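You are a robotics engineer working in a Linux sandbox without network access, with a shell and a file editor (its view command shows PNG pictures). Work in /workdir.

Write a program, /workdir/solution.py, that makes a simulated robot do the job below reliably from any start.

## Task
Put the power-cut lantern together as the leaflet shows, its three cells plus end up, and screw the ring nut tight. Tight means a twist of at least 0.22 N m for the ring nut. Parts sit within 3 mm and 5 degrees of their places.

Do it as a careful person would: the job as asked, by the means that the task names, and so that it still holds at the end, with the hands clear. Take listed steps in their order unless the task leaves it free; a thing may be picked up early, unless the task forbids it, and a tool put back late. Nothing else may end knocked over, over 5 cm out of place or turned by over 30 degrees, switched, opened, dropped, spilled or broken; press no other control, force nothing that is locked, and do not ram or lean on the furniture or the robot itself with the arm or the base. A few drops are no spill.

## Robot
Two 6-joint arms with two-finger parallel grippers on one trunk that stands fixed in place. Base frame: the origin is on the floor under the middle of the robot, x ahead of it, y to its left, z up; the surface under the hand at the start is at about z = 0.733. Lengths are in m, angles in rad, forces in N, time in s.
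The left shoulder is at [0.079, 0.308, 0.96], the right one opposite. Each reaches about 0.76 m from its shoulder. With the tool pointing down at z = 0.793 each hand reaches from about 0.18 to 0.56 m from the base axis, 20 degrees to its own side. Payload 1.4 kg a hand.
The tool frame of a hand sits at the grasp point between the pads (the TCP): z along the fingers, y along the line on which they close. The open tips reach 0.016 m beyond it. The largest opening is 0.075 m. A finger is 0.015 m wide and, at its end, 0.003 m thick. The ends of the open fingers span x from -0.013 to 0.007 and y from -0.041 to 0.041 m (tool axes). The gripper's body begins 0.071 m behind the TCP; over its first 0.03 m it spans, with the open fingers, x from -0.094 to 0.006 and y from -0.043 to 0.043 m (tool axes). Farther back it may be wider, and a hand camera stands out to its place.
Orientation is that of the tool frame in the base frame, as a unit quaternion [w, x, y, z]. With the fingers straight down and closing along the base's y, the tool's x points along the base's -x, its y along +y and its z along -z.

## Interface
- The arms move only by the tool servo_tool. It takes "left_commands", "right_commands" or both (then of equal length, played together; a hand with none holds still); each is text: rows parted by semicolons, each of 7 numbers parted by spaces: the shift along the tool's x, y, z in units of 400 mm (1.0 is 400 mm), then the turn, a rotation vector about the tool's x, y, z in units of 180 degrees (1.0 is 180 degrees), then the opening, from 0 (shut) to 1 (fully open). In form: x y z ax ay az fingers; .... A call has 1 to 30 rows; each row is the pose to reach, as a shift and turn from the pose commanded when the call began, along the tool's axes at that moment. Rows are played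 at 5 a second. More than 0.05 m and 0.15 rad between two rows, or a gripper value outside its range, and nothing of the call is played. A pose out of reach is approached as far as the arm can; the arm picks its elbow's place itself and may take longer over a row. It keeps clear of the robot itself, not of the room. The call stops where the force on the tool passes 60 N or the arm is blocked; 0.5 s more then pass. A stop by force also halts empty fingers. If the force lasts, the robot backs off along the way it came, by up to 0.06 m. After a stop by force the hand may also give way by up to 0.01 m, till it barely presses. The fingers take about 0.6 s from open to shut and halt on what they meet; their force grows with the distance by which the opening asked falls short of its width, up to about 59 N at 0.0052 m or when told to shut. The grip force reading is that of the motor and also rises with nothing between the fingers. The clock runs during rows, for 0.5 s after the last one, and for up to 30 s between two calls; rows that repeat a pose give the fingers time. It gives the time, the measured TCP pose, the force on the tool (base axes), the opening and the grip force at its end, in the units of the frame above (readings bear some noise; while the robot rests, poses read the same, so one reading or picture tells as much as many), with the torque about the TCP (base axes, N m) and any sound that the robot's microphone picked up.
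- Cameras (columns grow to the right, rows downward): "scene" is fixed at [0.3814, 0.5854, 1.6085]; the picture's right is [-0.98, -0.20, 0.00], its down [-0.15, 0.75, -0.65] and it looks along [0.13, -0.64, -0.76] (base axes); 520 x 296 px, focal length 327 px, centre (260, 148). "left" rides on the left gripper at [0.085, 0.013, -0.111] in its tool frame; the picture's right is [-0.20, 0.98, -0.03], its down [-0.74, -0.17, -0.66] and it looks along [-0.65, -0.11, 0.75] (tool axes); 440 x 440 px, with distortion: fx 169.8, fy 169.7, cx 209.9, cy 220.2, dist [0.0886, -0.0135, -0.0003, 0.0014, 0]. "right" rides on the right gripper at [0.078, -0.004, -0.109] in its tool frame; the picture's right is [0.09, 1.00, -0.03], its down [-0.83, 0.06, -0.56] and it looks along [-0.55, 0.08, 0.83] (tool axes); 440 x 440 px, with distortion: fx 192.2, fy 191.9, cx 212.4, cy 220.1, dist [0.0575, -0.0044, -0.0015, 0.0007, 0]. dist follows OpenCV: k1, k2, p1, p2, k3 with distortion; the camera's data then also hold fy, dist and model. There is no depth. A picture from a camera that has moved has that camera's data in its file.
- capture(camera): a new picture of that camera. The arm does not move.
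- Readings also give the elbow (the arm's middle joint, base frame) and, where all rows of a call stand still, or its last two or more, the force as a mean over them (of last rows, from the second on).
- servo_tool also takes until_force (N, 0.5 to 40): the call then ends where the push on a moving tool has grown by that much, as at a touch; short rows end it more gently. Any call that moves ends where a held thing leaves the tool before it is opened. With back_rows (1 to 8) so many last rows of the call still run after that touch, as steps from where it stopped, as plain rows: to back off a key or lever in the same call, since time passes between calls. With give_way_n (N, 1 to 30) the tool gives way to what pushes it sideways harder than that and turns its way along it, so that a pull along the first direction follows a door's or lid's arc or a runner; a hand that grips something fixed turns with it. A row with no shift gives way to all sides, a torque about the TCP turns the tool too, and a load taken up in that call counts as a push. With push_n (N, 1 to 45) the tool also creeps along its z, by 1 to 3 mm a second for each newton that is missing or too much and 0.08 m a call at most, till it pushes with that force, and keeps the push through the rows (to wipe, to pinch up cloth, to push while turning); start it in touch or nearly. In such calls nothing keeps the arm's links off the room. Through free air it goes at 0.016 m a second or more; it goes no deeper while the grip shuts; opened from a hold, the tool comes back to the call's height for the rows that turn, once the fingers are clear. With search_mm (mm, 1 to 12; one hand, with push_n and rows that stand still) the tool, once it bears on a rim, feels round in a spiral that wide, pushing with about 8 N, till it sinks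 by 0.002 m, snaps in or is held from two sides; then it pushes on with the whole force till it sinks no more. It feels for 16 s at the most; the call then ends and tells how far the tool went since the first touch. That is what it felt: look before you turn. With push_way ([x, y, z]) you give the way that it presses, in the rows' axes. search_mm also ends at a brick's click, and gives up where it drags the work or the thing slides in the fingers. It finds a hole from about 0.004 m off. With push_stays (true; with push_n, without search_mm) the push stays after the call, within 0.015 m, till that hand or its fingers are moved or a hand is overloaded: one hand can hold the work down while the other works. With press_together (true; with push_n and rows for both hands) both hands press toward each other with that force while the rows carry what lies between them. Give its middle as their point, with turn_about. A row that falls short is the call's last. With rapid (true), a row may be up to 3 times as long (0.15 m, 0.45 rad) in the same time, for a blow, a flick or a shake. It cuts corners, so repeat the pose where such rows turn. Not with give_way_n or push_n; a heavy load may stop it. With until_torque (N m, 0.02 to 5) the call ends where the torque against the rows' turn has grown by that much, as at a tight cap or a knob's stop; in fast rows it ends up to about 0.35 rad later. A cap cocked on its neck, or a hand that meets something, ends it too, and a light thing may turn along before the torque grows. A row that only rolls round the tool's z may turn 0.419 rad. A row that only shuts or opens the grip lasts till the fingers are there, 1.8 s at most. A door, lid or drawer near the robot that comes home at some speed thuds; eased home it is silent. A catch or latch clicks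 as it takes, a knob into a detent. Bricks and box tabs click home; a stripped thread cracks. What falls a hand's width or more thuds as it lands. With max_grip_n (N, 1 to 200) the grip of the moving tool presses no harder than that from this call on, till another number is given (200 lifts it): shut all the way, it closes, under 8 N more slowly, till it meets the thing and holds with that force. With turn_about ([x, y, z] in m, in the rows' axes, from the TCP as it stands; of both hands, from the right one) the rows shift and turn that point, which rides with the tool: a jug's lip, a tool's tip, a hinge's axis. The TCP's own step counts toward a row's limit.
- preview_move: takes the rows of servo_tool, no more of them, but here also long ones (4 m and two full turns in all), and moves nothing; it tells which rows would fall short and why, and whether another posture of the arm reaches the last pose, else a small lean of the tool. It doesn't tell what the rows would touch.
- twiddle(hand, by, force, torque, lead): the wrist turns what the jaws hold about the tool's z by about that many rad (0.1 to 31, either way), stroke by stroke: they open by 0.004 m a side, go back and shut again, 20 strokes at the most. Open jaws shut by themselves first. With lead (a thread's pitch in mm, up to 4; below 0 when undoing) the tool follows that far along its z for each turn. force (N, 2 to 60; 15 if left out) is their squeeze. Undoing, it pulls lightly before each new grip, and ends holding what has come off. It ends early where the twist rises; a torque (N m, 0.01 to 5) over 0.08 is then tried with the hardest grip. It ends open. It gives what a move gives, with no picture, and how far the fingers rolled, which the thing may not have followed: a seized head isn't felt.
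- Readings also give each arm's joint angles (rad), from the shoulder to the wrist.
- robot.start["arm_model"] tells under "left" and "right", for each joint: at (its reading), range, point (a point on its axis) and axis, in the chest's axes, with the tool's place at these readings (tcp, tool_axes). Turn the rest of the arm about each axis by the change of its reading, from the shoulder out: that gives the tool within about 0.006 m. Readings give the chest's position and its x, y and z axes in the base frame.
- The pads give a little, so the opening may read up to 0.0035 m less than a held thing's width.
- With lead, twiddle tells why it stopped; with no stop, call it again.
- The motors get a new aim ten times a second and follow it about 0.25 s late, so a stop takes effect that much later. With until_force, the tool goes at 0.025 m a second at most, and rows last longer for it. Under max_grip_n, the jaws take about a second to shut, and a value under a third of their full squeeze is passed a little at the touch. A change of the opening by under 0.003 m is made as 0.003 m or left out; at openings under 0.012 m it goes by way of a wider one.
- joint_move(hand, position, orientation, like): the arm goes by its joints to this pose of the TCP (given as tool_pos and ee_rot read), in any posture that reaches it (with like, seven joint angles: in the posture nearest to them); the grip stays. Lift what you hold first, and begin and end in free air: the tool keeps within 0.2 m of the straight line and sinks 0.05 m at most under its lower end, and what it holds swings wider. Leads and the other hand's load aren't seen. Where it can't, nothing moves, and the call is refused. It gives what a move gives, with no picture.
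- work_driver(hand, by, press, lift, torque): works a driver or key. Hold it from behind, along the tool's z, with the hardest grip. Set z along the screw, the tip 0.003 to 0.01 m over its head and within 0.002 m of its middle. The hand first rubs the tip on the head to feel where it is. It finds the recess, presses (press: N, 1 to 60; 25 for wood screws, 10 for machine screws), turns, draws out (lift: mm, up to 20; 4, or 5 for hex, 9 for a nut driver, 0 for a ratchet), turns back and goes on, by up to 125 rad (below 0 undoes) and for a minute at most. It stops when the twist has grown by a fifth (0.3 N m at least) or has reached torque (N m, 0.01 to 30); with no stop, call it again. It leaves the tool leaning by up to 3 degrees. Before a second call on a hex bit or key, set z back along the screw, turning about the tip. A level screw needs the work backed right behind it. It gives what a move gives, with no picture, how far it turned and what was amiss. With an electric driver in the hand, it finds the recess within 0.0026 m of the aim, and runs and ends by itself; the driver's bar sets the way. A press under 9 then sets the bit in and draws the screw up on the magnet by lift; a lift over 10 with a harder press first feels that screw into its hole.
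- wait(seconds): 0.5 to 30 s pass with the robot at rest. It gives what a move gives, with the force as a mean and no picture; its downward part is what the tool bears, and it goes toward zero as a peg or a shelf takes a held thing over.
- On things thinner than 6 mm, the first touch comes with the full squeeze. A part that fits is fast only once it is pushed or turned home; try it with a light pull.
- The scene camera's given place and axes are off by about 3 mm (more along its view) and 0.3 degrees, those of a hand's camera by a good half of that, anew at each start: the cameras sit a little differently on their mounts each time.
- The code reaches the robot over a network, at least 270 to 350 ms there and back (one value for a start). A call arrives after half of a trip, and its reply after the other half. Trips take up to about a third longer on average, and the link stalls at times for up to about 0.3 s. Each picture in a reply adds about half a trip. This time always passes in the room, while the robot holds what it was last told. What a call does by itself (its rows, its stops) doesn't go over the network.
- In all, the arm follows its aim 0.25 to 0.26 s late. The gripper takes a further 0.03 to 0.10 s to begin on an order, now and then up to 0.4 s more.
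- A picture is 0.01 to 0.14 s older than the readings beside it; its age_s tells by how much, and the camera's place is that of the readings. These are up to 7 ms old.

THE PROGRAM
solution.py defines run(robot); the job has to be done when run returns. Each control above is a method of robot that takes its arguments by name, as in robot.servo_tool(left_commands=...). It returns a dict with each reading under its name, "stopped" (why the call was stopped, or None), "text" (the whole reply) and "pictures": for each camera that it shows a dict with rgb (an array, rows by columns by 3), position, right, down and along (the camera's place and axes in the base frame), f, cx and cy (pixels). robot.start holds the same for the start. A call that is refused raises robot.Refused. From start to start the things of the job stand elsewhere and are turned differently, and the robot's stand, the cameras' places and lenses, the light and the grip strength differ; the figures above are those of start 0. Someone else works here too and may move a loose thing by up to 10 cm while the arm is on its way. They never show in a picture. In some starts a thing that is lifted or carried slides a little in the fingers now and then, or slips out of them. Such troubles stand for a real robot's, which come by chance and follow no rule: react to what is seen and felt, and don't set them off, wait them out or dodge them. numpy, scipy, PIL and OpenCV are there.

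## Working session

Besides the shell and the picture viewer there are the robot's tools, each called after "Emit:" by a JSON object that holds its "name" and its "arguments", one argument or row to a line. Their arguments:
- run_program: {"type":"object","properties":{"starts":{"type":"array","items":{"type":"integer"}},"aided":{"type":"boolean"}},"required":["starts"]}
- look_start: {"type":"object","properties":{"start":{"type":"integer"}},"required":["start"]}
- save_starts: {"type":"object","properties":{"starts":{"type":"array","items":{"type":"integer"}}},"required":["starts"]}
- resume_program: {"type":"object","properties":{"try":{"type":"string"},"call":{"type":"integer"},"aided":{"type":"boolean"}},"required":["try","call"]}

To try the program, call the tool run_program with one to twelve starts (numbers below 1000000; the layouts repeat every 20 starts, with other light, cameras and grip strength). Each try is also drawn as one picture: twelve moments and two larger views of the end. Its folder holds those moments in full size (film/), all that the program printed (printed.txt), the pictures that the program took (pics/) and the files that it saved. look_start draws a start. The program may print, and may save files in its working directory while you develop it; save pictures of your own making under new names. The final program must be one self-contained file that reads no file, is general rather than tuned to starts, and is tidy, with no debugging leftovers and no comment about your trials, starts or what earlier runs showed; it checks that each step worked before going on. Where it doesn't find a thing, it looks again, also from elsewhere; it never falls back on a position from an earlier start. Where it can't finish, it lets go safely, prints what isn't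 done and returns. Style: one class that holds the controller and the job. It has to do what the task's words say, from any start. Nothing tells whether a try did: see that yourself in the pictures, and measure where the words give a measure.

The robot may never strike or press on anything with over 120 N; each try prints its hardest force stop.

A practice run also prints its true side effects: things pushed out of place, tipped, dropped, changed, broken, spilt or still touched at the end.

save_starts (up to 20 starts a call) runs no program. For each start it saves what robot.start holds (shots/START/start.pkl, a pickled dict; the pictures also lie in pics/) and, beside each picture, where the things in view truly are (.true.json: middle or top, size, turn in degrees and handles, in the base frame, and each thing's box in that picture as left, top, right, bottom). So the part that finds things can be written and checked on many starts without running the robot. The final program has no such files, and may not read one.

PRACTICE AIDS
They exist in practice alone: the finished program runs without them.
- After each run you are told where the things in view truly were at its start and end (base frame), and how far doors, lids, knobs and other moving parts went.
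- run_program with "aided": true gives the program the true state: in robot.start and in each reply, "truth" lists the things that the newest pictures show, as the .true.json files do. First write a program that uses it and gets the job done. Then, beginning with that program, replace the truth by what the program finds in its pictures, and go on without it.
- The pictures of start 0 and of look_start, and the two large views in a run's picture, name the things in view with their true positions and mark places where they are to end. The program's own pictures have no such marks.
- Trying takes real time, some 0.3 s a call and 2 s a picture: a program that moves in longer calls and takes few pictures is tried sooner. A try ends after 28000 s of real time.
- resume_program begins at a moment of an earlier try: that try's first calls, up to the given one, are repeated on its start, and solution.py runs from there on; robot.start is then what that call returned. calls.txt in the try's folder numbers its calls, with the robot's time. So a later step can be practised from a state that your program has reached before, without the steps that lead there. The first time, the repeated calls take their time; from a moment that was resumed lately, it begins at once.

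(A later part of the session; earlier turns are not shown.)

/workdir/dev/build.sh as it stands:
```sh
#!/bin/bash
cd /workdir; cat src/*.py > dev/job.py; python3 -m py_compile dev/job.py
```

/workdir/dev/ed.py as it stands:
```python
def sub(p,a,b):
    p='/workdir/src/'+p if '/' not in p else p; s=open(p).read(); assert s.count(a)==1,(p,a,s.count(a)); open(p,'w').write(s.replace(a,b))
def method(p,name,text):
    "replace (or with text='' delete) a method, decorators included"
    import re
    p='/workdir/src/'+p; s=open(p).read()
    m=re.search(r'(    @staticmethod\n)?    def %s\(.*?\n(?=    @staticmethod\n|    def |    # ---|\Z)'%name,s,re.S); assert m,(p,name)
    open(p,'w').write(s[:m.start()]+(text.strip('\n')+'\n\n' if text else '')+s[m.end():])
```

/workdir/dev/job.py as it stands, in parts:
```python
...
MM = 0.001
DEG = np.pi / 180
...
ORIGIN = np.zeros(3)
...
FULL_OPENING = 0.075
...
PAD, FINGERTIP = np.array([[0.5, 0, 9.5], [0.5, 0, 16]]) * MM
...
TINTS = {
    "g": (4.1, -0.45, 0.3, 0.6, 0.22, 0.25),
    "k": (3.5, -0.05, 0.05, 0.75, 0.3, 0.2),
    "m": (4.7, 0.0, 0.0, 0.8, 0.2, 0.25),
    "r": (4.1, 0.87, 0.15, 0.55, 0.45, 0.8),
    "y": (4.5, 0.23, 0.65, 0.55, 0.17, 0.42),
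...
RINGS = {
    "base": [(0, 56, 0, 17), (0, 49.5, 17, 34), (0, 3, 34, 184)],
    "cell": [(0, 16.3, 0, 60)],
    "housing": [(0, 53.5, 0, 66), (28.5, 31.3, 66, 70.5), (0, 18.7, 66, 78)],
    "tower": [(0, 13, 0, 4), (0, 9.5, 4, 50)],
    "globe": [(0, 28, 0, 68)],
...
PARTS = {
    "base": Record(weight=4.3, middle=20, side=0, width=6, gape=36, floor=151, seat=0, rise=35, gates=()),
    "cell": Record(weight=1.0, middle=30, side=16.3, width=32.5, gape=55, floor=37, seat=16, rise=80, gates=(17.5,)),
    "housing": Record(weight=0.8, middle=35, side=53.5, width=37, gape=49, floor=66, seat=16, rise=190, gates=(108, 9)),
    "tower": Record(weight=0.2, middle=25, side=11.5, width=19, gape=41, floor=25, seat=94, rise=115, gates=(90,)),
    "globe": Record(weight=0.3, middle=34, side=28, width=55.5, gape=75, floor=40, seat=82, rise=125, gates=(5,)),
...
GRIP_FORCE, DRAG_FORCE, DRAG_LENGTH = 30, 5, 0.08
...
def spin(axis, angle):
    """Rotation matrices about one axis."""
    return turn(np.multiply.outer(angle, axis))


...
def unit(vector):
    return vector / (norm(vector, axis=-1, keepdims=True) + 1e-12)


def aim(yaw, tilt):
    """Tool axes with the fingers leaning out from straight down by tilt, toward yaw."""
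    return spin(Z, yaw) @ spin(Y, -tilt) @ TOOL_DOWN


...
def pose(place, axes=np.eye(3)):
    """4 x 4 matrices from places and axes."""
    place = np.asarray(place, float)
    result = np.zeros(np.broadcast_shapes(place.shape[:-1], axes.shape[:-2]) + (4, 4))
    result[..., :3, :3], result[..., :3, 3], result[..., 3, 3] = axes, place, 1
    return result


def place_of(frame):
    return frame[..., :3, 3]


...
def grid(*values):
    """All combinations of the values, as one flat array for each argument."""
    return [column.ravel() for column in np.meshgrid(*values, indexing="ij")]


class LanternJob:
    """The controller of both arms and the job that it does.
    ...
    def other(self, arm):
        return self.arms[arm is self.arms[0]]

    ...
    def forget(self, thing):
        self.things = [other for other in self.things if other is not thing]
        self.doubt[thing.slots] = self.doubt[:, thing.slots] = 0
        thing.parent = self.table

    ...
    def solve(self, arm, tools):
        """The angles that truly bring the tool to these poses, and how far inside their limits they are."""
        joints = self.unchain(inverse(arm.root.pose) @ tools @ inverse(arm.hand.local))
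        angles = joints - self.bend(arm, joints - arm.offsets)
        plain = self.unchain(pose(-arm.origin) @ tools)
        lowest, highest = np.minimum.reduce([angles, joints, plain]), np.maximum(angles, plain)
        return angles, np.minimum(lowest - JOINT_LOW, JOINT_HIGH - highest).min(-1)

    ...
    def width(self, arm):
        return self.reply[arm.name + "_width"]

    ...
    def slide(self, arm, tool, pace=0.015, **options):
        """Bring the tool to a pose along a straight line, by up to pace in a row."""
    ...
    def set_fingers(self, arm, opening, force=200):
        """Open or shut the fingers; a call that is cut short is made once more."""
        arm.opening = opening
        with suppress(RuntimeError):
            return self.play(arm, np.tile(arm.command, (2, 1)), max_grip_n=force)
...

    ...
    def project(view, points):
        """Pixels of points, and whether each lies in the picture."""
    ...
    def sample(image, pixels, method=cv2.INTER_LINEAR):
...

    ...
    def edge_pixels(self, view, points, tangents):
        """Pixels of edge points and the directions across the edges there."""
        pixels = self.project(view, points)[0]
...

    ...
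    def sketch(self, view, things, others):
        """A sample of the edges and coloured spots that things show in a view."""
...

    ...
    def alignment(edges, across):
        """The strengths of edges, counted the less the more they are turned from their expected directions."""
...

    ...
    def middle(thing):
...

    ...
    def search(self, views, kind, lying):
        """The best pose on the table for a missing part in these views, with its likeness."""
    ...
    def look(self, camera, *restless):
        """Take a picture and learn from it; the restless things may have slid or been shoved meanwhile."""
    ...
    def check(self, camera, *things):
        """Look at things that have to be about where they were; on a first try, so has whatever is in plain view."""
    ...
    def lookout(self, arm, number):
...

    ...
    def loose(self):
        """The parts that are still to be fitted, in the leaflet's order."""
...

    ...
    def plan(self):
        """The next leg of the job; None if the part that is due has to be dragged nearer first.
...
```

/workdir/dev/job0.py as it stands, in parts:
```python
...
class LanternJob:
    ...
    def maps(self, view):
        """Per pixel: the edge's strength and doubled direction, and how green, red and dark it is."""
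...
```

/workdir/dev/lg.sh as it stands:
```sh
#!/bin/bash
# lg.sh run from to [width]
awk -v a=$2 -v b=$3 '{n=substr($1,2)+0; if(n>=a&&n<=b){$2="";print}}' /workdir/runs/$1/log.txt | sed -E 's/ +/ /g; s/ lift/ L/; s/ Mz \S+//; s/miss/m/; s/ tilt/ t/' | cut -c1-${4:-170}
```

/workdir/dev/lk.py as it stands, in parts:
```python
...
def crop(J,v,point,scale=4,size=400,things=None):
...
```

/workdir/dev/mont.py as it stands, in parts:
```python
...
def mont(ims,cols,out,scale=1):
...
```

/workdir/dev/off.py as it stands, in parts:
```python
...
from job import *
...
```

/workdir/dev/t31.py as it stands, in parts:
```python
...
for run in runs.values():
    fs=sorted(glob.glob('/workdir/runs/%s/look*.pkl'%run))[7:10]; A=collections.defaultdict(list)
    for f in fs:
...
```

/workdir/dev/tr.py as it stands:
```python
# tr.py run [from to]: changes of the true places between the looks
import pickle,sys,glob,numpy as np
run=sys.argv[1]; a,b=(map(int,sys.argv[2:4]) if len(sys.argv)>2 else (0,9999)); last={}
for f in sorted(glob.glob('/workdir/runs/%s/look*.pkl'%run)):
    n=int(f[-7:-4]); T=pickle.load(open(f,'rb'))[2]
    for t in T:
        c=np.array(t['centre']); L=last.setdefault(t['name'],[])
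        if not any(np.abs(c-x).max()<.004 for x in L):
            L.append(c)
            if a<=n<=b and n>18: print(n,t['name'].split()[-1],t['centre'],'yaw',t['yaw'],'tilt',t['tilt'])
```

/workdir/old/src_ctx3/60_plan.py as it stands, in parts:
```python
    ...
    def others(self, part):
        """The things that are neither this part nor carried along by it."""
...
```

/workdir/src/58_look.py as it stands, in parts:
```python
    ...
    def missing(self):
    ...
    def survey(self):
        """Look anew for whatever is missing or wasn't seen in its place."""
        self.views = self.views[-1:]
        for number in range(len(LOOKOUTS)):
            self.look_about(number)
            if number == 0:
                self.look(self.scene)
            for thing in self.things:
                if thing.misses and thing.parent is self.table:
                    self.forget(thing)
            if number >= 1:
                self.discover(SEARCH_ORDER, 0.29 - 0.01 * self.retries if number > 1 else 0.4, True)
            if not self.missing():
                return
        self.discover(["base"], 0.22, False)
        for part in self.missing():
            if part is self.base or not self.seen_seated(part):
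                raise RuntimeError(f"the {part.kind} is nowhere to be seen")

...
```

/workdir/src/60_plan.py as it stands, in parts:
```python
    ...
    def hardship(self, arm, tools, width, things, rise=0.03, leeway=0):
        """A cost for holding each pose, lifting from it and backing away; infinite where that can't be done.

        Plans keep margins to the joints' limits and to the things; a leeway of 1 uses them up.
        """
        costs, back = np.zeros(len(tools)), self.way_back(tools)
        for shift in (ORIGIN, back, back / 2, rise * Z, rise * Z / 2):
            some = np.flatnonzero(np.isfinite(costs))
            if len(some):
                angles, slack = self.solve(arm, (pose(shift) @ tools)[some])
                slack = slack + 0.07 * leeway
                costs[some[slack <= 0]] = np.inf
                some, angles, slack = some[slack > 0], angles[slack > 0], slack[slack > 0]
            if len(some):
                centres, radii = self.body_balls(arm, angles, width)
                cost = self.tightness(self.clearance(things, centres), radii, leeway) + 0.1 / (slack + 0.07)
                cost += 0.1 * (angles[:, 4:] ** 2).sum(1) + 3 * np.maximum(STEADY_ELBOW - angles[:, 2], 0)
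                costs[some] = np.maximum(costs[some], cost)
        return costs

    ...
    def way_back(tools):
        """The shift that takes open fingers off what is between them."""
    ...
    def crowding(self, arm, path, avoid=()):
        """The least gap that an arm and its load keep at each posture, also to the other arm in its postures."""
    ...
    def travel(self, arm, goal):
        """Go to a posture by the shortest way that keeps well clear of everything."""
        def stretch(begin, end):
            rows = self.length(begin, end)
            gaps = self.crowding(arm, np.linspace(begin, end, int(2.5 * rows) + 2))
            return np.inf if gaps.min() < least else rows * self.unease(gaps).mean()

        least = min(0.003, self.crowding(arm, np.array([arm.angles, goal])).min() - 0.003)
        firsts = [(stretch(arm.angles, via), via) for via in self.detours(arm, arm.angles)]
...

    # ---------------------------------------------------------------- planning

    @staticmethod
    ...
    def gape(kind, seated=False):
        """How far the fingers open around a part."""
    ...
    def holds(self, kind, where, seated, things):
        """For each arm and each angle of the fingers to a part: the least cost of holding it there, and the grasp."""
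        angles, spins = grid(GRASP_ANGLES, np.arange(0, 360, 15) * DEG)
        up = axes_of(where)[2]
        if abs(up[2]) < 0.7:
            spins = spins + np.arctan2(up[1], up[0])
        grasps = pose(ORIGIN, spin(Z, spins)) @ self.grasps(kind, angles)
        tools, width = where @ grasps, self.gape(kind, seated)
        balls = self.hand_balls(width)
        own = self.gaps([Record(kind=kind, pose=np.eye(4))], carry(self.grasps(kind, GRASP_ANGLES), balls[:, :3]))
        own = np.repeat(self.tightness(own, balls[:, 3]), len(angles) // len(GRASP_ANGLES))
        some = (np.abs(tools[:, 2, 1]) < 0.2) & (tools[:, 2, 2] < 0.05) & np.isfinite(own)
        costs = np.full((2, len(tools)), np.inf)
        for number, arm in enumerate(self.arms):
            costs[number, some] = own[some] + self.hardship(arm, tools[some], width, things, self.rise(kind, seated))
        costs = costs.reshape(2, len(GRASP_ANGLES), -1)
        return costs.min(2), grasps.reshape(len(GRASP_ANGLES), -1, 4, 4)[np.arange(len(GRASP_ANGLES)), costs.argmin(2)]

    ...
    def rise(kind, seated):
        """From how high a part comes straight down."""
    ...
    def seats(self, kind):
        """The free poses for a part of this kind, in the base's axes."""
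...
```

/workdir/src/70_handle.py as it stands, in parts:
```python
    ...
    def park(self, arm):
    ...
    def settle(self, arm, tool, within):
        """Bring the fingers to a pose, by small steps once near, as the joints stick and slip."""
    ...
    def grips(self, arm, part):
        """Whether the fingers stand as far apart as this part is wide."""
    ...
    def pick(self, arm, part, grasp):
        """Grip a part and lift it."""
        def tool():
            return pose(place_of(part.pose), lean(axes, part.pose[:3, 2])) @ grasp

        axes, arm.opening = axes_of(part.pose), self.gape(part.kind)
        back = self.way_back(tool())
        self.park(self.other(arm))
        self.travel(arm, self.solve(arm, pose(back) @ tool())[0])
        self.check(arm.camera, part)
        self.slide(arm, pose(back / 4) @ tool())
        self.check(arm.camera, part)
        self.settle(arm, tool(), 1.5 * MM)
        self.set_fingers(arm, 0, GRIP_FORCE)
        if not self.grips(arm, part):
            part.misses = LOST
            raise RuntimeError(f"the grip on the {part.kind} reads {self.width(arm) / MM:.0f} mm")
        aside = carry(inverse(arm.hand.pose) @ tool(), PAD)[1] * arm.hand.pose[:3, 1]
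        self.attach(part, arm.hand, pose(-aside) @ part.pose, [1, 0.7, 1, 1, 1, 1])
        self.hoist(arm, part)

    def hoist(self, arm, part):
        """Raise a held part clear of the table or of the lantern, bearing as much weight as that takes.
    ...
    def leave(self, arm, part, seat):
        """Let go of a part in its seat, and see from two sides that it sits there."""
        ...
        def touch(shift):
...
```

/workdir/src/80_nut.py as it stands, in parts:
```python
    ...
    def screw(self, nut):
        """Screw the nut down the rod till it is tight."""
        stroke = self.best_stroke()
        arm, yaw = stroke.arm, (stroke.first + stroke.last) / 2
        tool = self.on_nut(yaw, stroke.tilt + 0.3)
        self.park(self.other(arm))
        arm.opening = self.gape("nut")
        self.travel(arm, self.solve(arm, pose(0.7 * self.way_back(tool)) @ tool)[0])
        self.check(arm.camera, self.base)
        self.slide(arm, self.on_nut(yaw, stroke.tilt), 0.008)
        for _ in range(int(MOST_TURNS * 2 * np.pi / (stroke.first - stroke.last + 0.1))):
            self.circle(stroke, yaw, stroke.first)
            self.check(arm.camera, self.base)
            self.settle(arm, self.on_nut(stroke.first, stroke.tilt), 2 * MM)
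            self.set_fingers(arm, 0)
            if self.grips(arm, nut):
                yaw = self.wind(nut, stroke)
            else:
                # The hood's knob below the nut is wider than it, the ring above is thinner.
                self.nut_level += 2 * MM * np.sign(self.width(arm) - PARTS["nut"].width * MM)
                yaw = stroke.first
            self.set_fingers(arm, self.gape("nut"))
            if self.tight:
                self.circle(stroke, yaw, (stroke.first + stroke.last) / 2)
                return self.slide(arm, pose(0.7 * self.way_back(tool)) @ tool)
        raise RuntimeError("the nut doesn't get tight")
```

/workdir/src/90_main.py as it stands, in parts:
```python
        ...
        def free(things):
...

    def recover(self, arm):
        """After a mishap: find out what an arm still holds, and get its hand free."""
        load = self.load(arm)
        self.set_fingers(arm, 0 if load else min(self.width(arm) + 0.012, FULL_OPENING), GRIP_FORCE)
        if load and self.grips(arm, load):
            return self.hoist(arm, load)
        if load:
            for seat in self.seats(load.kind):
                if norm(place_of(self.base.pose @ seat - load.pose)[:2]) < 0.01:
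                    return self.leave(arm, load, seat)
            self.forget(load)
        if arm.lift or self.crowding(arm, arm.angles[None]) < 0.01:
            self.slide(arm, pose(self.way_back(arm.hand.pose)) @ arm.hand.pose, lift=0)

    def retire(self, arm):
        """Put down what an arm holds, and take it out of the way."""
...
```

```bash
cd /workdir/dev; cat > /tmp/e.py <<'E'
from ed import *
sub('60_plan.py','''        Plans keep margins to the joints' limits and to the things; a leeway of 1 uses them up.
        """
        costs, back = np.zeros(len(tools)), self.way_back(tools)
''','''        Plans keep margins to the joints' limits and to the things; a leeway of 1 uses them up.
        Nothing tall, such as the rod, may stand between the fingers behind what they hold.
        """
        behind = place_of(tools @ pose(PAD)) + 0.06 * Z - 0.028 * unit(tools[:, :3, 2] * [1, 1, 0])
        costs, back = np.where(self.gaps(things, behind) < 0.019, np.inf, 0), self.way_back(tools)
''')
sub('60_plan.py','''            gaps = self.crowding(arm, np.linspace(begin, end, int(2.5 * rows) + 2))
''','''            gaps = self.crowding(arm, np.linspace(begin, end, int(2.5 * rows) + 2))
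            if least < gaps.min() < 0.01:
                gaps = self.crowding(arm, np.linspace(begin, end, 4 * len(gaps)))
''')
sub('60_plan.py','''    # ---------------------------------------------------------------- planning
''','''    def park(self, arm, avoid=()):
        """Take an arm to its waiting place, and lean it back if these postures of the other arm need the room."""
        postures = self.lookout(arm, 0) - np.outer([0, 0.3, 0.6], np.eye(6)[1])
        goal = postures[np.minimum(self.crowding(arm, postures, avoid), 0.02).argmax()]
        if np.abs(arm.angles - goal).max() > 0.1:
            self.travel(arm, goal)

    def approach(self, arm, tool):
        """Park the other arm and go to a pose, or to a roomier one near it, as a long move ends a little off."""
        shifts = np.vstack([ORIGIN, self.random.uniform([-0.03, -0.03, 0], 0.03, (200, 3))])
        angles, slack = self.solve(arm, pose(shifts) @ tool)
        self.park(self.other(arm), angles[:1])
        gaps = self.crowding(arm, np.vstack(np.linspace(angles[0], angles, 7))).reshape(7, -1)
        fair = (slack >= min(slack[0], 0)) & (gaps.min(0) > gaps[0] - 1 * MM)
        self.travel(arm, angles[np.argmax(fair + np.minimum(gaps[-1], 0.022) - 0.2 * norm(shifts, axis=1))])

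    # ---------------------------------------------------------------- planning
''')
method('70_handle.py','park','')
sub('70_handle.py','''        self.park(self.other(arm))
        self.travel(arm, self.solve(arm, pose(back) @ tool())[0])
        self.check(arm.camera, part)
        self.slide(arm, pose(back / 4) @ tool())
''','''        self.approach(arm, pose(back) @ tool())
        self.check(arm.camera, part)
        self.settle(arm, pose(back) @ tool(), 7 * MM)
        self.slide(arm, pose(back / 4) @ tool())
''')
sub('70_handle.py','''        self.park(self.other(arm))
        self.travel(arm, self.solve(arm, pose(self.rise(part.kind, seated) * Z) @ tool)[0])
''','''        self.approach(arm, pose(self.rise(part.kind, seated) * Z) @ tool)
''')
sub('70_handle.py','''        self.park(self.other(arm))
        self.set_fingers(arm, 0, GRIP_FORCE)
        self.travel(arm, self.solve(arm, touch(self.way_back(tools)))[0])
''','''        self.set_fingers(arm, 0, GRIP_FORCE)
        self.approach(arm, touch(self.way_back(tools)))
''')
sub('80_nut.py','''        self.park(self.other(arm))
        arm.opening = self.gape("nut")
        self.travel(arm, self.solve(arm, pose(0.7 * self.way_back(tool)) @ tool)[0])
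''','''        arm.opening = self.gape("nut")
        self.approach(arm, pose(0.7 * self.way_back(tool)) @ tool)
''')
method('90_main.py','recover','''
    def recover(self, arm):
        """After a mishap: find out what an arm still holds, and get its hand free."""
        load = self.load(arm)
        self.set_fingers(arm, 0 if load else min(self.width(arm) + 0.012, FULL_OPENING), GRIP_FORCE)
        if held := bool(load and self.grips(arm, load)):
            self.hoist(arm, load)
        elif load:
            for seat in self.seats(load.kind):
                if norm(place_of(self.base.pose @ seat - load.pose)[:2]) < 0.01:
                    return self.leave(arm, load, seat)
            self.forget(load)
        if arm.lift and not held or self.crowding(arm, arm.angles[None]) < 0.01:
            self.slide(arm, pose(self.way_back(arm.hand.pose)) @ arm.hand.pose, lift=arm.lift * held)
''')
E
python3 /tmp/e.py 2>&1 || PYTHONPATH=. python3 /tmp/e.py; ./build.sh; cat ex2.py; cut -c1-200 ../runs/034_start68/log.txt | grep -E 'PICK|PUT|INSERT|SEATED|MISHAP|SURVEY|DRAG|FORCED|search|!!' | tail -32
```

```text
Traceback (most recent call last):
  File "/tmp/e.py", line 1, in <module>
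    from ed import *
ModuleNotFoundError: No module named 'ed'
# dev only: let go of parts on purpose, to practise the recovery
from rec import *
import rec
class Drop(Dev):
    plan_={}
    def bring(s,arm,part,goal,seated):
        how=s.plan_.get(part.kind)
        if how=='far': how='lay' if part.pose[0,3]>.565 else None
        if how: s.plan_.pop(part.kind)
        if how=='lay':
            best=None
            for yaw,a in zip(*grid(np.arange(0,360,30)*DEG,[.8,1,1.2])):
                tool=nudge(np.r_[0,0,-.015,a*np.cos(yaw),a*np.sin(yaw),0],s.middle(part))@arm.hand.pose
                q,slack=s.solve(arm,tool)
                c=min(s.crowding(arm,np.linspace(arm.angles,q,8)).min()*10,slack,.05)*a+.005*s.random.random()
                if best is None or c>best[0]: best=c,tool
            if best[0]>0: s.slide(arm,best[1])
        if how=='high': s.slide(arm,pose(.07*Z)@arm.hand.pose)
        if how:
            s.say('FORCED',part.kind,how); s.set_fingers(arm,FULL_OPENING); raise RuntimeError('test drop of the '+part.kind)
        super().bring(arm,part,goal,seated)
    def pick(s,arm,part,grasp):
        if part.pose[2,2]<.5 and s.plan_.pop('drag'+part.kind,0):
            s.drag(part); raise RuntimeError('test drag of the '+part.kind)
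        super().pick(arm,part,grasp)
def go(robot,plans,limit):
    n=int(os.getcwd().split('start')[-1]); Drop.plan_=dict(x.split(':') for x in plans.get(n,'').split())
    watchdog(limit); t=time.time(); J=Drop(Rec(robot))
    try: J.work()
    except Exception: oops()
    print('real %.0f s'%(time.time()-t))
#20 t75 PICK base right angle 40 [ 0.4805 -0.0333  0.7445]
#29 t110 PUT base right [0.46   0.08   0.7245] [0. 0. 1.]
#38 t127 PICK cell left angle 45 [0.515  0.1865 0.7548]
#50 t159 INSERT cell left
#69 t205 SEATED cell  rel -0.5 -0.1 0.2 tilt 0.2 -0.1
#69 t205 PICK cell right angle 50 [0.4343 0.2052 0.7549]
#81 t236 INSERT cell right
#99 t274 SEATED cell  rel 0.7 -0.1 0.0 tilt -0.2 0.1
#99 t274 PICK cell left angle 50 [0.6373 0.1075 0.755 ]
#102 t287 MISHAP the cell isn't where it was advance > pick > pick > check
#104 t292 SURVEY [('cell', 2)] []
#113 t310 search cell False 0.65 [0.5862 0.0569 0.7552] [0. 0. 1.]
#113 t310 search cell True 0.16 [0.5888 0.0593 0.7415] [0.6941 0.7198 0.    ]
#113 t310 PICK cell right angle 50 [0.5862 0.0569 0.7552]
#123 t363 INSERT cell right
#124 t368 FORCED cell lay
#125 t370 MISHAP test drop of the cell advance > insert > bring
#128 t378 SURVEY [] ['cell']
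#137 t400 search cell False 0.07 [0.3106 0.5366 0.7554] [0. 0. 1.]
#137 t400 search cell True 0.28 [0.5771 0.0316 0.7417] [ 0.1174 -0.9931  0.    ]
#139 t434 search cell False 0.07 [0.5779 0.0544 0.7555] [0. 0. 1.]
#139 t434 search cell True 0.29 [0.5772 0.0319 0.7418] [ 0.113  -0.9936  0.    ]
#139 t434 DRAG cell
#139 t434 MISHAP the cell is out of reach advance > drag
#141 t468 DRAG cell
#141 t468 MISHAP the cell is out of reach advance > drag
#143 t480 DRAG cell
#143 t480 MISHAP the cell is out of reach advance > drag
#145 t492 DRAG cell
#145 t492 MISHAP the cell is out of reach advance > drag
#147 t504 DRAG cell
#147 t504 MISHAP the cell is out of reach advance > drag
```

```bash
cd /workdir/dev; for s in 69 63; do echo == $s; cut -c1-170 ../runs/034_start$s/log.txt | grep -E 'PICK|PUT|SEATED|MISHAP|SURVEY|DRAG|FORCED|search.*True|!!' | grep -A16 FORCED | head -24; python3 tr.py 034_start$s 0 200 | grep cell | tail -12; done
```

```text
== 69
#77 t254 FORCED cell lay
#78 t256 MISHAP test drop of the cell advance > insert > bring
#81 t264 SURVEY [] ['cell']
#90 t284 search cell True 0.28 [ 0.7273 -0.3186  0.7531] [0.1225 0.9925 0.    ]
#94 t312 search cell True 0.30 [ 0.727  -0.3186  0.7531] [0.1486 0.9889 0.    ]
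#94 t312 PICK cell right angle 50 [0.3615 0.034  0.7668]
#118 t388 SEATED cell  rel 0.4 0.0 0.1 tilt -0.2 0.2
#118 t388 DRAG cell
#126 t439 SURVEY [] ['cell']
#135 t459 search cell True 0.28 [ 0.6447 -0.3159  0.7534] [0.0497 0.9988 0.    ]
#139 t494 search cell True 0.28 [ 0.6452 -0.3161  0.7534] [0.0465 0.9989 0.    ]
#143 t537 search cell True 0.27 [ 0.6452 -0.3163  0.7534] [0.0323 0.9995 0.    ]
#143 t537 MISHAP the cell is nowhere to be seen advance > drag > survey
#145 t570 SURVEY [] ['cell']
#154 t590 search cell True 0.37 [ 0.6457 -0.3165  0.7534] [0.0491 0.9988 0.    ]
#158 t622 search cell True 0.35 [ 0.6456 -0.3163  0.7534] [0.0623 0.9981 0.    ]
#158 t622 DRAG cell
50 cell [0.385, 0.128, 0.861] yaw -160.0 tilt 0
55 cell [0.387, 0.123, 0.808] yaw -160.0 tilt 1
63 cell [0.386, 0.124, 0.783] yaw -162.0 tilt 0
76 cell [0.642, -0.317, 0.806] yaw -8.0 tilt 1
83 cell [0.73, -0.319, 0.753] yaw -9.0 tilt 90
103 cell [0.365, 0.032, 0.808] yaw -44.0 tilt 0
105 cell [0.335, 0.123, 0.862] yaw -54.0 tilt 1
110 cell [0.34, 0.124, 0.809] yaw -55.0 tilt 1
117 cell [0.339, 0.126, 0.783] yaw -55.0 tilt 0
128 cell [0.648, -0.317, 0.753] yaw -2.0 tilt 90
169 cell [0.549, -0.303, 0.753] yaw 169.0 tilt 90
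190 cell [0.473, -0.325, 0.023] yaw -63.0 tilt 90
== 63
#76 t241 FORCED cell lay
#77 t243 MISHAP test drop of the cell advance > insert > bring
#80 t251 SURVEY [] ['cell']
#90 t273 search cell True 0.40 [ 0.5463 -0.3369  0.7364] [-0.1777 -0.9841  0.    ]
#90 t273 PICK cell right angle 50 [ 0.3547 -0.0148  0.7501]
#114 t330 SEATED cell  rel 0.7 -0.2 0.0 tilt -0.2 0.1
#114 t330 DRAG cell
#122 t361 SURVEY [] ['cell']
#131 t378 search cell True 0.38 [ 0.4565 -0.3275  0.7364] [-0.1562 -0.9877  0.    ]
#135 t392 search cell True 0.40 [ 0.4562 -0.328   0.7364] [-0.1596 -0.9872  0.    ]
#135 t392 MISHAP test drag of the cell advance > pick
#137 t400 PICK cell right angle 60 [ 0.4562 -0.328   0.7364]
#166 t473 SEATED cell  rel -0.1 0.1 0.0 tilt 0.2 0.1
#166 t473 PICK housing right angle 55 [0.4721 0.0146 0.7551]
#201 t554 SEATED housing  rel 0.2 0.4 -0.3 tilt -0.1 -0.1
#201 t554 PICK tower right angle 45 [ 0.6895 -0.1882  0.7452]
#228 t618 SEATED tower  rel 0.2 0.2 0.1 tilt -0.2 -0.1
65 cell [0.362, 0.131, 0.767] yaw 75.0 tilt 0
75 cell [0.616, -0.338, 0.788] yaw 33.0 tilt 0
82 cell [0.545, -0.33, 0.737] yaw -10.0 tilt 90
99 cell [0.354, -0.01, 0.789] yaw 34.0 tilt 1
101 cell [0.328, 0.092, 0.846] yaw 23.0 tilt 1
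106 cell [0.327, 0.093, 0.789] yaw 23.0 tilt 0
113 cell [0.331, 0.096, 0.767] yaw 23.0 tilt 0
124 cell [0.456, -0.321, 0.736] yaw -9.0 tilt 90
150 cell [0.457, -0.321, 0.779] yaw -8.0 tilt 90
153 cell [0.375, 0.084, 0.846] yaw 170.0 tilt 2
158 cell [0.377, 0.086, 0.793] yaw 170.0 tilt 1
165 cell [0.378, 0.087, 0.767] yaw 170.0 tilt 0
```

```bash
cd /workdir/dev; (timeout 570 python3 t35.py 0 1 2 3 4 5 6 7 8 9 > /tmp/m1.txt 2>&1 &) ; timeout 570 python3 t35.py 12 10 11 13 14 15 16 17 18 19 > /tmp/m2.txt 2>&1; sleep 5; cat /tmp/m1.txt /tmp/m2.txt | cut -c1-170
```

```text
0  put-base0(0.48 -0.24) t552 screw 5 225 OK 310 calls 826 s sim, 33 s
1  put-base0(0.46 0.18) drag put-nut7(0.41 0.34) t617 screw 5 225 OK 335 calls 891 s sim, 76 s
2  put-base0(0.46 -0.08) t536 screw 10 175 OK 322 calls 835 s sim, 30 s
3  put-base0(0.36 0.22) t545 screw 0 230 OK 313 calls 810 s sim, 31 s
4  put-base0(0.36 0.02) put-nut7(0.41 -0.30) t584 screw 0 225 OK 329 calls 850 s sim, 34 s
5  put-base0(0.42 -0.02) t531 screw 10 194 OK 313 calls 813 s sim, 31 s
6  t520 screw 5 220 OK 296 calls 795 s sim, 17 s
7  put-base0(0.44 0.04) put-nut7(0.43 -0.12) t591 screw 10 160 OK 345 calls 881 s sim, 34 s
8  put-base0(0.46 0.08) t558 screw 10 185 OK 323 calls 854 s sim, 29 s
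9  put-base0(0.36 0.14) drag t562 screw 0 235 OK 319 calls 827 s sim, 83 s
12  t516 screw 10 185 OK 305 calls 814 s sim, 18 s
10  put-base0(0.46 0.10) t531 screw 10 210 OK 316 calls 822 s sim, 34 s
11  put-base0(0.40 0.20) drag t583 screw 0 230 OK 321 calls 850 s sim, 82 s
13  put-base0(0.46 -0.34) t614 screw 0 230 OK 326 calls 882 s sim, 32 s
14  put-base0(0.34 0.06) t531 screw 0 230 OK 308 calls 795 s sim, 29 s
15  put-base0(0.36 0.08) put-cell1(0.46 0.06) t578 screw 0 230 OK 327 calls 845 s sim, 36 s
16  put-base0(0.46 0.14) t551 screw 5 225 OK 310 calls 824 s sim, 29 s
17  put-base0(0.44 0.36) put-housing2(0.58 -0.10) t618 screw 0 230 OK 333 calls 885 s sim, 59 s
18  put-base0(0.50 0.08) put-base3(0.46 -0.06) t593 screw 15 150 OK 351 calls 894 s sim, 38 s
19  put-base0(0.54 -0.10) put-base1(0.46 0.14) drag t640 screw 5 220 OK 338 calls 912 s sim, 78 s
```

```bash
cd /workdir/dev; ./lg.sh 034_start69 170 192 190; python3 mont.py 2>&1 | tail -2; cat mont.py | head -24
```

```text
#170 r travel look_about m -0.0 -0.2 0.5 L 0.00 w 0.0 Fz 2
#171 look right fix 1.2 0.4 -0.1 [ ba70 ]
#172 look scene fix -0.1 0.1 -0.1 [ ba71 ]
#173 l travel look_about m -1.1 0.9 -1.0 L 0.00 w 75.0 Fz -2
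#174 look left fix 0.0 0.8 -0.4 [ ba76 ]
#175 r travel look_about m 0.7 0.4 0.1 L 0.00 w 0.0 Fz -2
#176 look right fix 0.1 -0.3 0.2 [ ba75 ]
#176 search cell False 0.06 [0.3944 0.2024 0.7671] [0. 0. 1.]
#176 search cell True 0.29 [ 0.5465 -0.3023 0.7534] [0.2038 0.979 0. ]
#177 l travel look_about m 1.4 0.4 0.2 L 0.00 w 75.0 Fz -3
#178 look left fix -0.3 -0.5 -0.4 [ ba68 ]
#179 r travel look_about m -0.7 -0.8 0.3 L 0.00 w 0.0 Fz -3
#180 look right fix -0.2 1.0 0.1 [ ba61 ]
#180 search cell False 0.06 [ 0.5448 -0.32 0.7671] [0. 0. 1.]
#180 search cell True 0.30 [ 0.5469 -0.3023 0.7534] [0.1954 0.9807 0. ]
#180 STEP
#180 DRAG cell
#181 l travel park m -0.0 -0.8 0.3 L 0.00 w 75.0 Fz 3
#182 grip 0.0
#183 r travel drag m -0.9 0.2 -0.9 L 0.00 w 0.0 Fz 1
#184 look right fix -2.0 -1.9 0.8 [ ce*81 ]
#185 r slide settle m 2.3 -0.7 1.5 L 0.00 w 0.0 Fz 2
#186 r slide drag m -15.3 0.0 -22.1 L -5.00 w 0.0 Fz 1
#187 heard: thud
#187 r slide drag m -22.1 0.1 -20.5 L -5.00 w 0.0 Fz -1
#188 r slide drag m 0.3 -0.3 0.9 L 0.00 w 0.0 Fz -3
#188 SURVEY [] ['cell']
#189 l travel look_about m -0.1 -0.0 0.1 L 0.00 w 75.0 Fz 2
#190 look left fix 0.1 0.1 1.0 [ ba68 ]
#191 r travel look_about m -0.7 -1.5 -0.2 L 0.00 w 0.0 Fz -2
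#192 look right fix 1.5 0.4 -0.0 [ ba67 ]
             ~~~~~~~~^^^
IndexError: list index out of range
import sys,cv2,numpy as np,glob,os
def mont(ims,cols,out,scale=1):
    h=max(i.shape[0] for i in ims); w=max(i.shape[1] for i in ims)
    rows=(len(ims)+cols-1)//cols; M=np.zeros((rows*h,cols*w,3),np.uint8)
    for k,i in enumerate(ims): M[k//cols*h:k//cols*h+i.shape[0],k%cols*w:k%cols*w+i.shape[1]]=i
    if scale!=1: M=cv2.resize(M,None,fx=scale,fy=scale,interpolation=cv2.INTER_CUBIC if scale>1 else cv2.INTER_AREA)
    cv2.imwrite(out,M)
if __name__=='__main__':
    # mont.py cols scale crop(x0,y0,x1,y1|-) files...
    cols=int(sys.argv[1]); sc=float(sys.argv[2]); crop=sys.argv[3]; ims=[]
    for f in sys.argv[4:]:
        i=cv2.imread(f)
        if f.endswith('_left.png') or f.endswith('_right.png'): i=i[::-1,::-1].copy()
        if crop!='-':
            x0,y0,x1,y1=map(int,crop.split(',')); i=i[y0:y1,x0:x1]
        g=float(os.environ.get('G',1)); i=(255*(i/255.)**g).astype(np.uint8)
        i=cv2.resize(i,None,fx=sc,fy=sc,interpolation=cv2.INTER_CUBIC if sc>=1 else cv2.INTER_AREA)
        cv2.putText(i,os.path.basename(f)[:-4],(3,12),0,0.4,(0,255,255),1); ims.append(i)
    mont(ims,cols,'/tmp/a.png')
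```

```bash
cd /workdir/dev; cat > t36.py <<'E'
# components of the likeness of a lying cell
from lk import *
import glob,re
ims=[]
for spec in sys.argv[1:]:
    run,a,b=spec.split(':'); views=[]
    for f in sorted(glob.glob('/workdir/runs/%s/look*.pkl'%run)):
        n=int(f[-7:-4])
        if int(a)<=n<=int(b): J,cam,r,T=load(run,n); views.append(J.look(cam,*r))
    t=J.search(views,'cell',True); print(spec,'%.2f'%t.likeness,J.middle(t))
    for v in views:
        s=J.sketch(v,[t],J.things)
        if len(s.points)<3 or len(s.spots)<1: continue
        px,ac=J.edge_pixels(v,s.points[None],s.tangents[None]); e=J.alignment(J.sample(v.maps.edges,px),ac).mean()
        f=J.sample(v.maps.tints,J.project(v,s.spots[None])[0])[0]; m=(((f-s.tints[:,:3])/s.tints[:,3:])**2).sum(1); ok=1/(1+m**3/4)
        print(' ',v.camera.name,len(s.points),'edge %.2f tint %.2f'%(e,ok.mean()),*['%s n%d %s %.2f'%(c,k.sum(),np.median(f[k],0),ok[k].mean()) for c in 'rym' if (k:=(s.tints==TINTS[c]).all(1)).any()])
        if len(ims)<16 and v.camera.name!='scene': ims.append(crop(J,v,J.middle(t),4,200,[t]))
mont(ims,8,'/tmp/a.png')
E
timeout 500 python3 t36.py 034_start69:128:139 034_start68:128:139 034_start63:81:90
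```

```text
034_start69:128:139 0.33 [ 0.64 -0.32  0.75]
  left 20 edge 0.15 tint 0.60 r n31 [4.46 0.48 0.18] 0.63 y n12 [4.43 0.25 0.27] 0.75 m n17 [4.43 0.14 0.24] 0.45
  right 34 edge 0.36 tint 0.50 r n53 [ 4.69  0.62 -0.03] 0.50 y n20 [5.02 0.22 0.45] 0.51 m n1 [5.19 0.14 0.34] 0.16
  scene 41 edge 0.71 tint 0.66 r n35 [ 4.43  0.95 -0.1 ] 0.68 y n13 [4.77 0.24 0.61] 0.86 m n18 [4.23 0.16 0.17] 0.45
  left 24 edge 0.61 tint 0.78 r n32 [4.45 0.74 0.09] 0.88 y n11 [4.44 0.29 0.54] 0.88 m n17 [4.39 0.14 0.21] 0.52
  right 37 edge 0.59 tint 0.59 r n53 [ 4.53  0.9  -0.07] 0.56 y n20 [4.87 0.25 0.6 ] 0.69 m n1 [5.03 0.13 0.42] 0.09
  left 22 edge 0.33 tint 0.36 r n26 [4.79 0.34 0.09] 0.22 y n11 [4.84 0.22 0.19] 0.51 m n17 [4.45 0.16 0.24] 0.47
  right 49 edge 0.53 tint 0.65 r n35 [ 4.55  0.88 -0.15] 0.53 y n13 [4.89 0.23 0.59] 0.81 m n17 [4.58 0.13 0.16] 0.78
034_start68:128:139 0.38 [0.58 0.03 0.74]
  right 27 edge 0.51 tint 0.67 r n34 [4.11 0.92 0.33] 0.71 y n13 [4.73 0.21 0.75] 0.89 m n16 [4.52 0.11 0.29] 0.43
  scene 36 edge 0.64 tint 0.55 r n35 [4.01 1.39 0.21] 0.53 y n13 [4.59 0.21 0.83] 0.84 m n16 [4.23 0.11 0.26] 0.37
  left 42 edge 0.59 tint 0.59 r n34 [4.33 1.26 0.11] 0.66 y n13 [4.83 0.25 0.75] 0.69 m n17 [4.55 0.16 0.26] 0.37
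  right 39 edge 0.59 tint 0.66 r n34 [4.24 0.93 0.32] 0.65 y n13 [4.7  0.23 0.81] 0.70 m n15 [4.74 0.12 0.24] 0.65
  right 25 edge 0.59 tint 0.70 r n32 [4.33 0.9  0.32] 0.74 y n12 [4.88 0.24 0.67] 0.94 m n17 [4.57 0.12 0.28] 0.48
034_start63:81:90 0.53 [ 0.55 -0.34  0.74]
  left 24 edge 0.72 tint 0.85 r n32 [4.12 0.6  0.26] 0.85 y n12 [4.5  0.22 0.38] 0.82 m n17 [4.37 0.09 0.15] 0.87
  right 31 edge 0.55 tint 0.59 r n52 [4.68 0.74 0.07] 0.60 y n19 [5.1  0.17 0.5 ] 0.60 m n2 [4.5  0.17 0.36] 0.16
  scene 30 edge 0.73 tint 0.76 r n35 [4.29 0.99 0.16] 0.86 y n13 [4.64 0.22 0.78] 0.89 m n16 [4.37 0.16 0.27] 0.43
  left 19 edge 0.77 tint 0.75 r n43 [4.12 0.87 0.37] 0.80 y n2 [4.95 0.25 0.49] 0.75 m n25 [4.51 0.11 0.23] 0.66
  right 45 edge 0.68 tint 0.77 r n53 [4.24 0.93 0.07] 0.77 y n19 [4.94 0.19 0.79] 0.79 m n1 [5.06 0.14 0.26] 0.42
```

View /tmp/a.png

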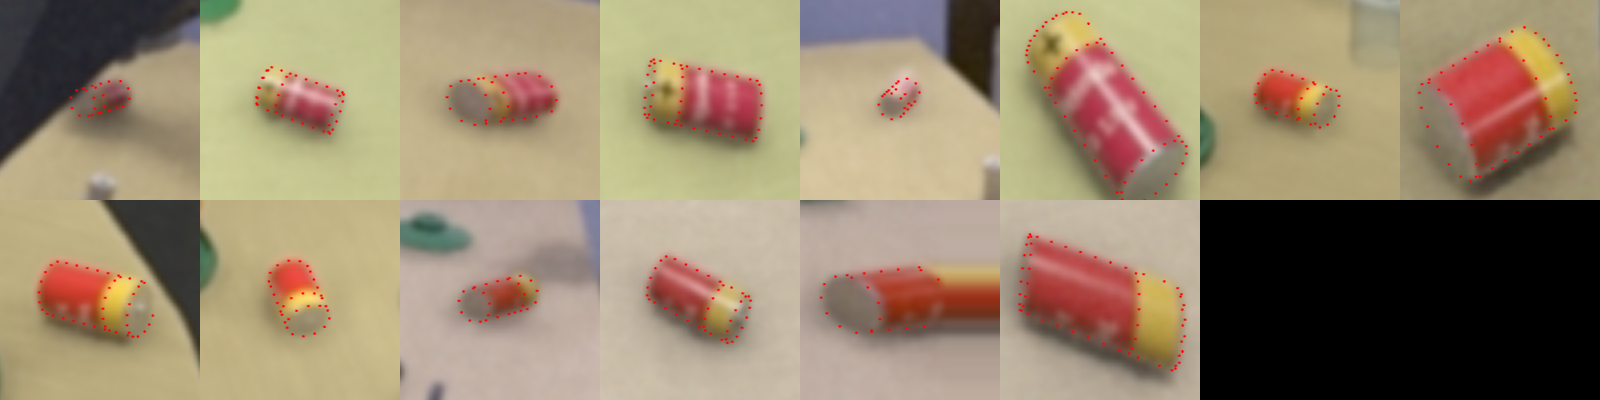

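```bash
cd /workdir/dev; cat > e.py <<'E'
from ed import *
sub('58_look.py','''        self.views = self.views[-1:]
''','''        self.views = [] if self.missing() else self.views[-1:]
''')
sub('60_plan.py','(np.abs(tools[:, 2, 1]) < 0.2)','(np.abs(tools[:, 2, 1]) < 0.3)')
method('70_handle.py','drag','''
    def pulls(self, part):
        """Ways to draw a part nearer, with the shut fingertips on its top or over its far edge; the best come first."""
        start, side = self.middle(part) * [1, 1, 0] + self.table.pose[2, 3] * Z, PARTS[part.kind].side
        _, radius, _, top = RINGS[part.kind][-1]
        top, overs = (top, [radius + 7, -1, -8]) if part.pose[2, 2] > 0.5 else (2 * side, [side + 22, side + 8])
        tilts, rolls, overs = grid(np.arange(30, 80, 5) * DEG, np.arange(-90, 91, 15) * DEG, overs)
        for veer in spin(Z, np.array([0, 30, -30]) * DEG):
            for arm in sorted(self.arms, key=lambda arm: norm(arm.origin - start)):
                way = veer @ unit((arm.origin - start) * [1, 1, 0])
                tools = pose(start + ((top + 4) * Z - np.outer(overs, way)) * MM,
                             aim(np.arctan2(-way[1], -way[0]), tilts) @ spin(Z, rolls)) @ pose(-FINGERTIP)
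                costs = sum(self.hardship(arm, pose(shift) @ tools, 0, self.others(part), leeway=1)
                            for shift in np.linspace(ORIGIN, DRAG_LENGTH * way, 3)) + 10 * tilts - overs
                if np.isfinite(costs.min()):
                    yield arm, way, tools[costs.argmin()]

    def drag(self, part):
        """Draw a part that is out of reach nearer; one that can roll is swept along instead of pressed on."""
        def touch(shift):
            return pose(self.middle(part) - start + shift) @ tool

        if not (pull := next(self.pulls(part), None)):
            raise RuntimeError(f"the {part.kind} is out of reach")
        (arm, way, tool), start = pull, self.middle(part)
        press, sink = (DRAG_FORCE, ORIGIN) if part.pose[2, 2] > 0.5 else (0, 1.6 * PARTS[part.kind].side * MM * Z)
        self.set_fingers(arm, 0, GRIP_FORCE)
        self.approach(arm, touch(self.way_back(tool)))
        self.check(arm.camera, part)
        self.settle(arm, touch(4 * MM * Z), 3 * MM)
        self.slide(arm, touch(-sink), 0.003, lift=-press)
        self.slide(arm, touch(DRAG_LENGTH * way - sink), 0.004)
        self.slide(arm, pose(0.05 * Z) @ arm.hand.pose, lift=0)
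        self.forget(part)
        self.survey()
        if (self.middle(part) - start) @ way < 5 * MM:
            raise RuntimeError(f"the {part.kind} doesn't come nearer")
''')
E
python3 e.py; ./build.sh; ls ../runs/034_start6[3789]/state*; cat > t37.py <<'E'
# plan from a saved state
from lk import *
for spec in sys.argv[1:]:
    run,n=spec.split(':'); J=LanternJob.__new__(LanternJob); J.__dict__.update(pickle.load(open('/workdir/runs/%s/state%03d.pkl'%(run,int(n)),'rb'))); J.views=[]; J.sketches={}; J.retries=0
    p=J.loose()[0]; t=time.time(); leg=J.plan()
    print(spec,p.kind,J.middle(p),p.pose[:3,2],'leg',leg and (leg.part.kind,leg.arm.name,round(leg.cost,1),leg.seated),'%.0f s'%(time.time()-t),[(a.name,w) for a,w,t in J.pulls(p)])
E
python3 t37.py 034_start68:141 034_start69:180
```

```text
../runs/034_start63/state000.pkl
../runs/034_start63/state040.pkl
../runs/034_start63/state066.pkl
../runs/034_start63/state080.pkl
../runs/034_start63/state114.pkl
../runs/034_start63/state137.pkl
../runs/034_start63/state166.pkl
../runs/034_start63/state201.pkl
../runs/034_start63/state228.pkl
../runs/034_start63/state254.pkl
../runs/034_start63/state281.pkl
../runs/034_start63/state294.pkl
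../runs/034_start63/state298.pkl
../runs/034_start63/state307.pkl
../runs/034_start63/state331.pkl
../runs/034_start67/state000.pkl
../runs/034_start67/state040.pkl
../runs/034_start67/state065.pkl
../runs/034_start67/state089.pkl
../runs/034_start67/state116.pkl
../runs/034_start67/state153.pkl
../runs/034_start67/state179.pkl
../runs/034_start67/state195.pkl
../runs/034_start67/state235.pkl
../runs/034_start67/state260.pkl
../runs/034_start67/state285.pkl
../runs/034_start67/state291.pkl
../runs/034_start67/state313.pkl
../runs/034_start67/state339.pkl
../runs/034_start68/state000.pkl
../runs/034_start68/state038.pkl
../runs/034_start68/state069.pkl
../runs/034_start68/state099.pkl
../runs/034_start68/state104.pkl
../runs/034_start68/state128.pkl
../runs/034_start68/state141.pkl
../runs/034_start68/state143.pkl
../runs/034_start68/state145.pkl
../runs/034_start68/state147.pkl
../runs/034_start69/state000.pkl
../runs/034_start69/state039.pkl
../runs/034_start69/state064.pkl
../runs/034_start69/state081.pkl
../runs/034_start69/state118.pkl
../runs/034_start69/state145.pkl
../runs/034_start69/state180.pkl
../runs/034_start69/state207.pkl
../runs/034_start69/state226.pkl
../runs/034_start69/state245.pkl
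../runs/034_start69/state260.pkl
../runs/034_start69/state279.pkl
../runs/034_start69/state299.pkl
034_start68:141 cell [0.58 0.03 0.74] [ 0.11 -0.99  0.  ] leg ('cell', 'right', np.float64(12.0), np.False_) 3 s [('right', array([-0.84, -0.54,  0.  ])), ('left', array([-1.  , -0.05,  0.  ])), ('right', array([-0.46, -0.89,  0.  ])), ('left', array([-0.54,  0.84,  0.  ])), ('right', array([-1.  , -0.05,  0.  ]))]
034_start69:180 cell [ 0.55 -0.3   0.75] [0.2  0.98 0.  ] leg ('cell', 'right', np.float64(12.3), np.False_) 3 s [('right', array([-1.,  0.,  0.])), ('right', array([-0.87, -0.5 ,  0.  ])), ('right', array([-0.86,  0.5 ,  0.  ]))]
```

```bash
cd /workdir/dev; grep -n 'MISHAP' ../runs/034_start6[347]/log.txt ../runs/034_start5[4-8]/log.txt | cut -c9-170
```

```text
034_start63/log.txt:93:#77 t243 MISHAP test drop of the cell advance > insert > bring
034_start63/log.txt:164:#135 t392 MISHAP test drag of the cell advance > pick
034_start63/log.txt:338:#290 t777 MISHAP the right arm finds no free way advance > put_down > bring > bring > travel
034_start63/log.txt:344:#294 t784 MISHAP the right arm finds no free way advance > put_down > bring > bring > travel
034_start64/log.txt:85:#60 t253 MISHAP stopped in row 8 (right hand): the held thing left the tool; the commanded pose is now the measured one advance > pick > pi
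034_start64/log.txt:252:#204 t660 MISHAP test drop of the tower advance > insert > bring
034_start64/log.txt:394:#318 t1003 MISHAP test drag of the nut advance > pick
034_start67/log.txt:228:#192 t514 MISHAP test drop of the globe advance > insert > bring
034_start67/log.txt:336:#283 t816 MISHAP test drag of the nut advance > pick
034_start67/log.txt:342:#289 t848 MISHAP a pose is beyond the left arm's reach advance > pick > pick > slide
034_start54/log.txt:197:#165 t442 MISHAP test drop of the tower advance > insert > bring
034_start55/log.txt:218:#187 t512 MISHAP test drop of the globe advance > insert > bring
034_start55/log.txt:281:#241 t700 MISHAP the hood isn't where it was advance > pick > pick > check
034_start56/log.txt:157:#137 t384 MISHAP stopped in row 7 (left hand): the held thing left the tool; the commanded pose is now the measured one advance > insert >
034_start56/log.txt:229:#197 t571 MISHAP test drop of the tower advance > insert > bring
034_start57/log.txt:257:#226 t616 MISHAP test drop of the hood advance > insert > bring
034_start58/log.txt:159:#137 t375 MISHAP test drop of the housing advance > insert > bring
034_start58/log.txt:310:#269 t710 MISHAP the nut isn't where it was advance > pick > pick > check
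```

```bash
cd /workdir/dev; ./lg.sh 034_start63 281 310 170; echo; ./lg.sh 034_start67 285 300 170
```

```text
#281 look right fix 0.3 0.1 0.0 rel 0.7 0.6 -0.1 t -0.1 -0.2 true 1 0 0 [ ba63 ]
#281 TRACE hood 0.8183775055171435
#281 SEATED hood rel 0.7 0.6 -0.1 t -0.1 -0.2
#281 STEP
#281 PICK nut right angle 130 [ 0.5288 -0.146 0.7336]
#282 l travel park m 0.5 0.3 -0.8 L 0.00 w 65.8 Fz -4
#283 r travel pick m 0.7 0.9 2.4 L 0.00 w 49.9 Fz 1
#284 look right fix 0.5 -0.1 0.6 [ nu*71 ]
#285 r slide pick m -1.0 -0.3 0.5 L 0.00 w 49.9 Fz 2
#286 look right fix 0.1 0.1 -0.3 [ nu*84 ]
#287 r slide settle m 0.4 -0.0 -0.1 L 0.00 w 49.9 Fz 2
#288 grip 27.1
#289 r hoist pick m -1.8 -0.8 -0.7 L 0.20 w 27.1 Fz 2
#290 look right fix -0.0 -0.0 -0.0 [ nu*87 ]
#290 PUT nut right [0.3531 0.236 0.7342] [0.866 0.5 0. ]
#290 MISHAP the right arm finds no free way advance > put_down > bring > bring > travel
#292 grip 27.1
#293 r hoist recover m -2.2 -1.1 0.4 L 0.20 w 27.1 Fz 2
#294 look right fix 0.0 -0.0 -0.0 [ nu*86 ]
#294 STEP
#294 PUT nut right [0.3731 0.236 0.7342] [0.866 0.5 0. ]
#294 MISHAP the right arm finds no free way advance > put_down > bring > bring > travel
#296 grip 27.1
#297 r hoist recover m -1.2 -0.6 -1.0 L 0.20 w 27.1 Fz 2
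#298 look right fix 0.0 -0.0 -0.0 [ nu*86 ]
#298 STEP
#298 PUT nut right [ 0.4531 -0.164 0.7342] [0.866 0.5 0. ]
#299 r travel bring m -1.4 -0.9 -1.0 L 0.20 w 27.1 Fz -2
#300 look right fix 0.2 -0.1 -0.6 [ nu*79 ]
#301 r slide put_down m -0.0 -0.7 -0.0 L 0.31 w 26.8 Fz 2
#302 look right fix 0.6 -0.1 0.2 [ nu*78 ]
#303 r slide put_down m 1.4 -0.1 4.6 L 0.31 w 26.8 Fz 6
#304 r put_down put_down m 0.1 0.1 0.0 L 0.00 w 26.8 Fz 6
#306 r slide release m 3.2 0.7 1.4 L 0.00 w 49.9 Fz -3
#307 look right fix -0.4 -1.2 0.2 [ nu*83 ba76 ]
#307 STEP
#307 PICK nut right angle 85 [ 0.4627 -0.1603 0.7338]
#308 r travel pick m 1.3 -1.0 0.9 L 0.00 w 49.9 Fz -1
#309 look right fix 0.5 -0.7 0.3 [ nu*67 ]
#310 r slide pick m -1.7 -0.5 -1.8 L 0.00 w 49.9 Fz 2

#285 STEP
#285 PICK nut left angle 55 [0.5749 0.0785 0.7454]
#286 r travel park m 1.0 -0.6 -0.7 L 0.00 w 57.6 Fz 2
#288 l travel pick m 3.7 -0.5 2.9 L 0.00 w 49.9 Fz 1
#289 look left fix 0.0 -1.0 -0.1 [ nu*54 ba86 ] CATCH nut 1 -1 3/-8 -8 -2 m0.54 m0.54
#289 MISHAP a pose is beyond the left arm's reach advance > pick > pick > slide
#291 STEP
#291 DRAG nut
#292 grip 0.2
#294 l travel drag m 0.2 1.5 -2.4 L 0.00 w 0.2 Fz 2
#295 look left fix -0.2 0.5 1.8 [ nu*64 ]
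#296 l slide settle m 3.5 -3.3 4.3 L 0.00 w 0.2 Fz 2
#297 l slide settle m 4.8 -4.5 4.7 L 0.00 w 0.2 Fz -1
#298 l slide settle m -3.5 2.7 -5.4 L 0.00 w 0.2 Fz -0
#299 l slide settle m -0.7 1.0 -1.9 L 0.00 w 0.2 Fz 0
#300 l slide drag m -19.2 8.7 -28.7 L -5.00 w 0.0 Fz 3
```

```bash
cd /workdir
diff <(cat old/src_034/*.py) dev/job.py | grep -c '^[<>]'; grep -n "def approach\|def pulls\|def park" dev/job.py
```

```text
92
1240:    def park(self, arm, avoid=()):
1247:    def approach(self, arm, tool):
1588:    def pulls(self, part):
```

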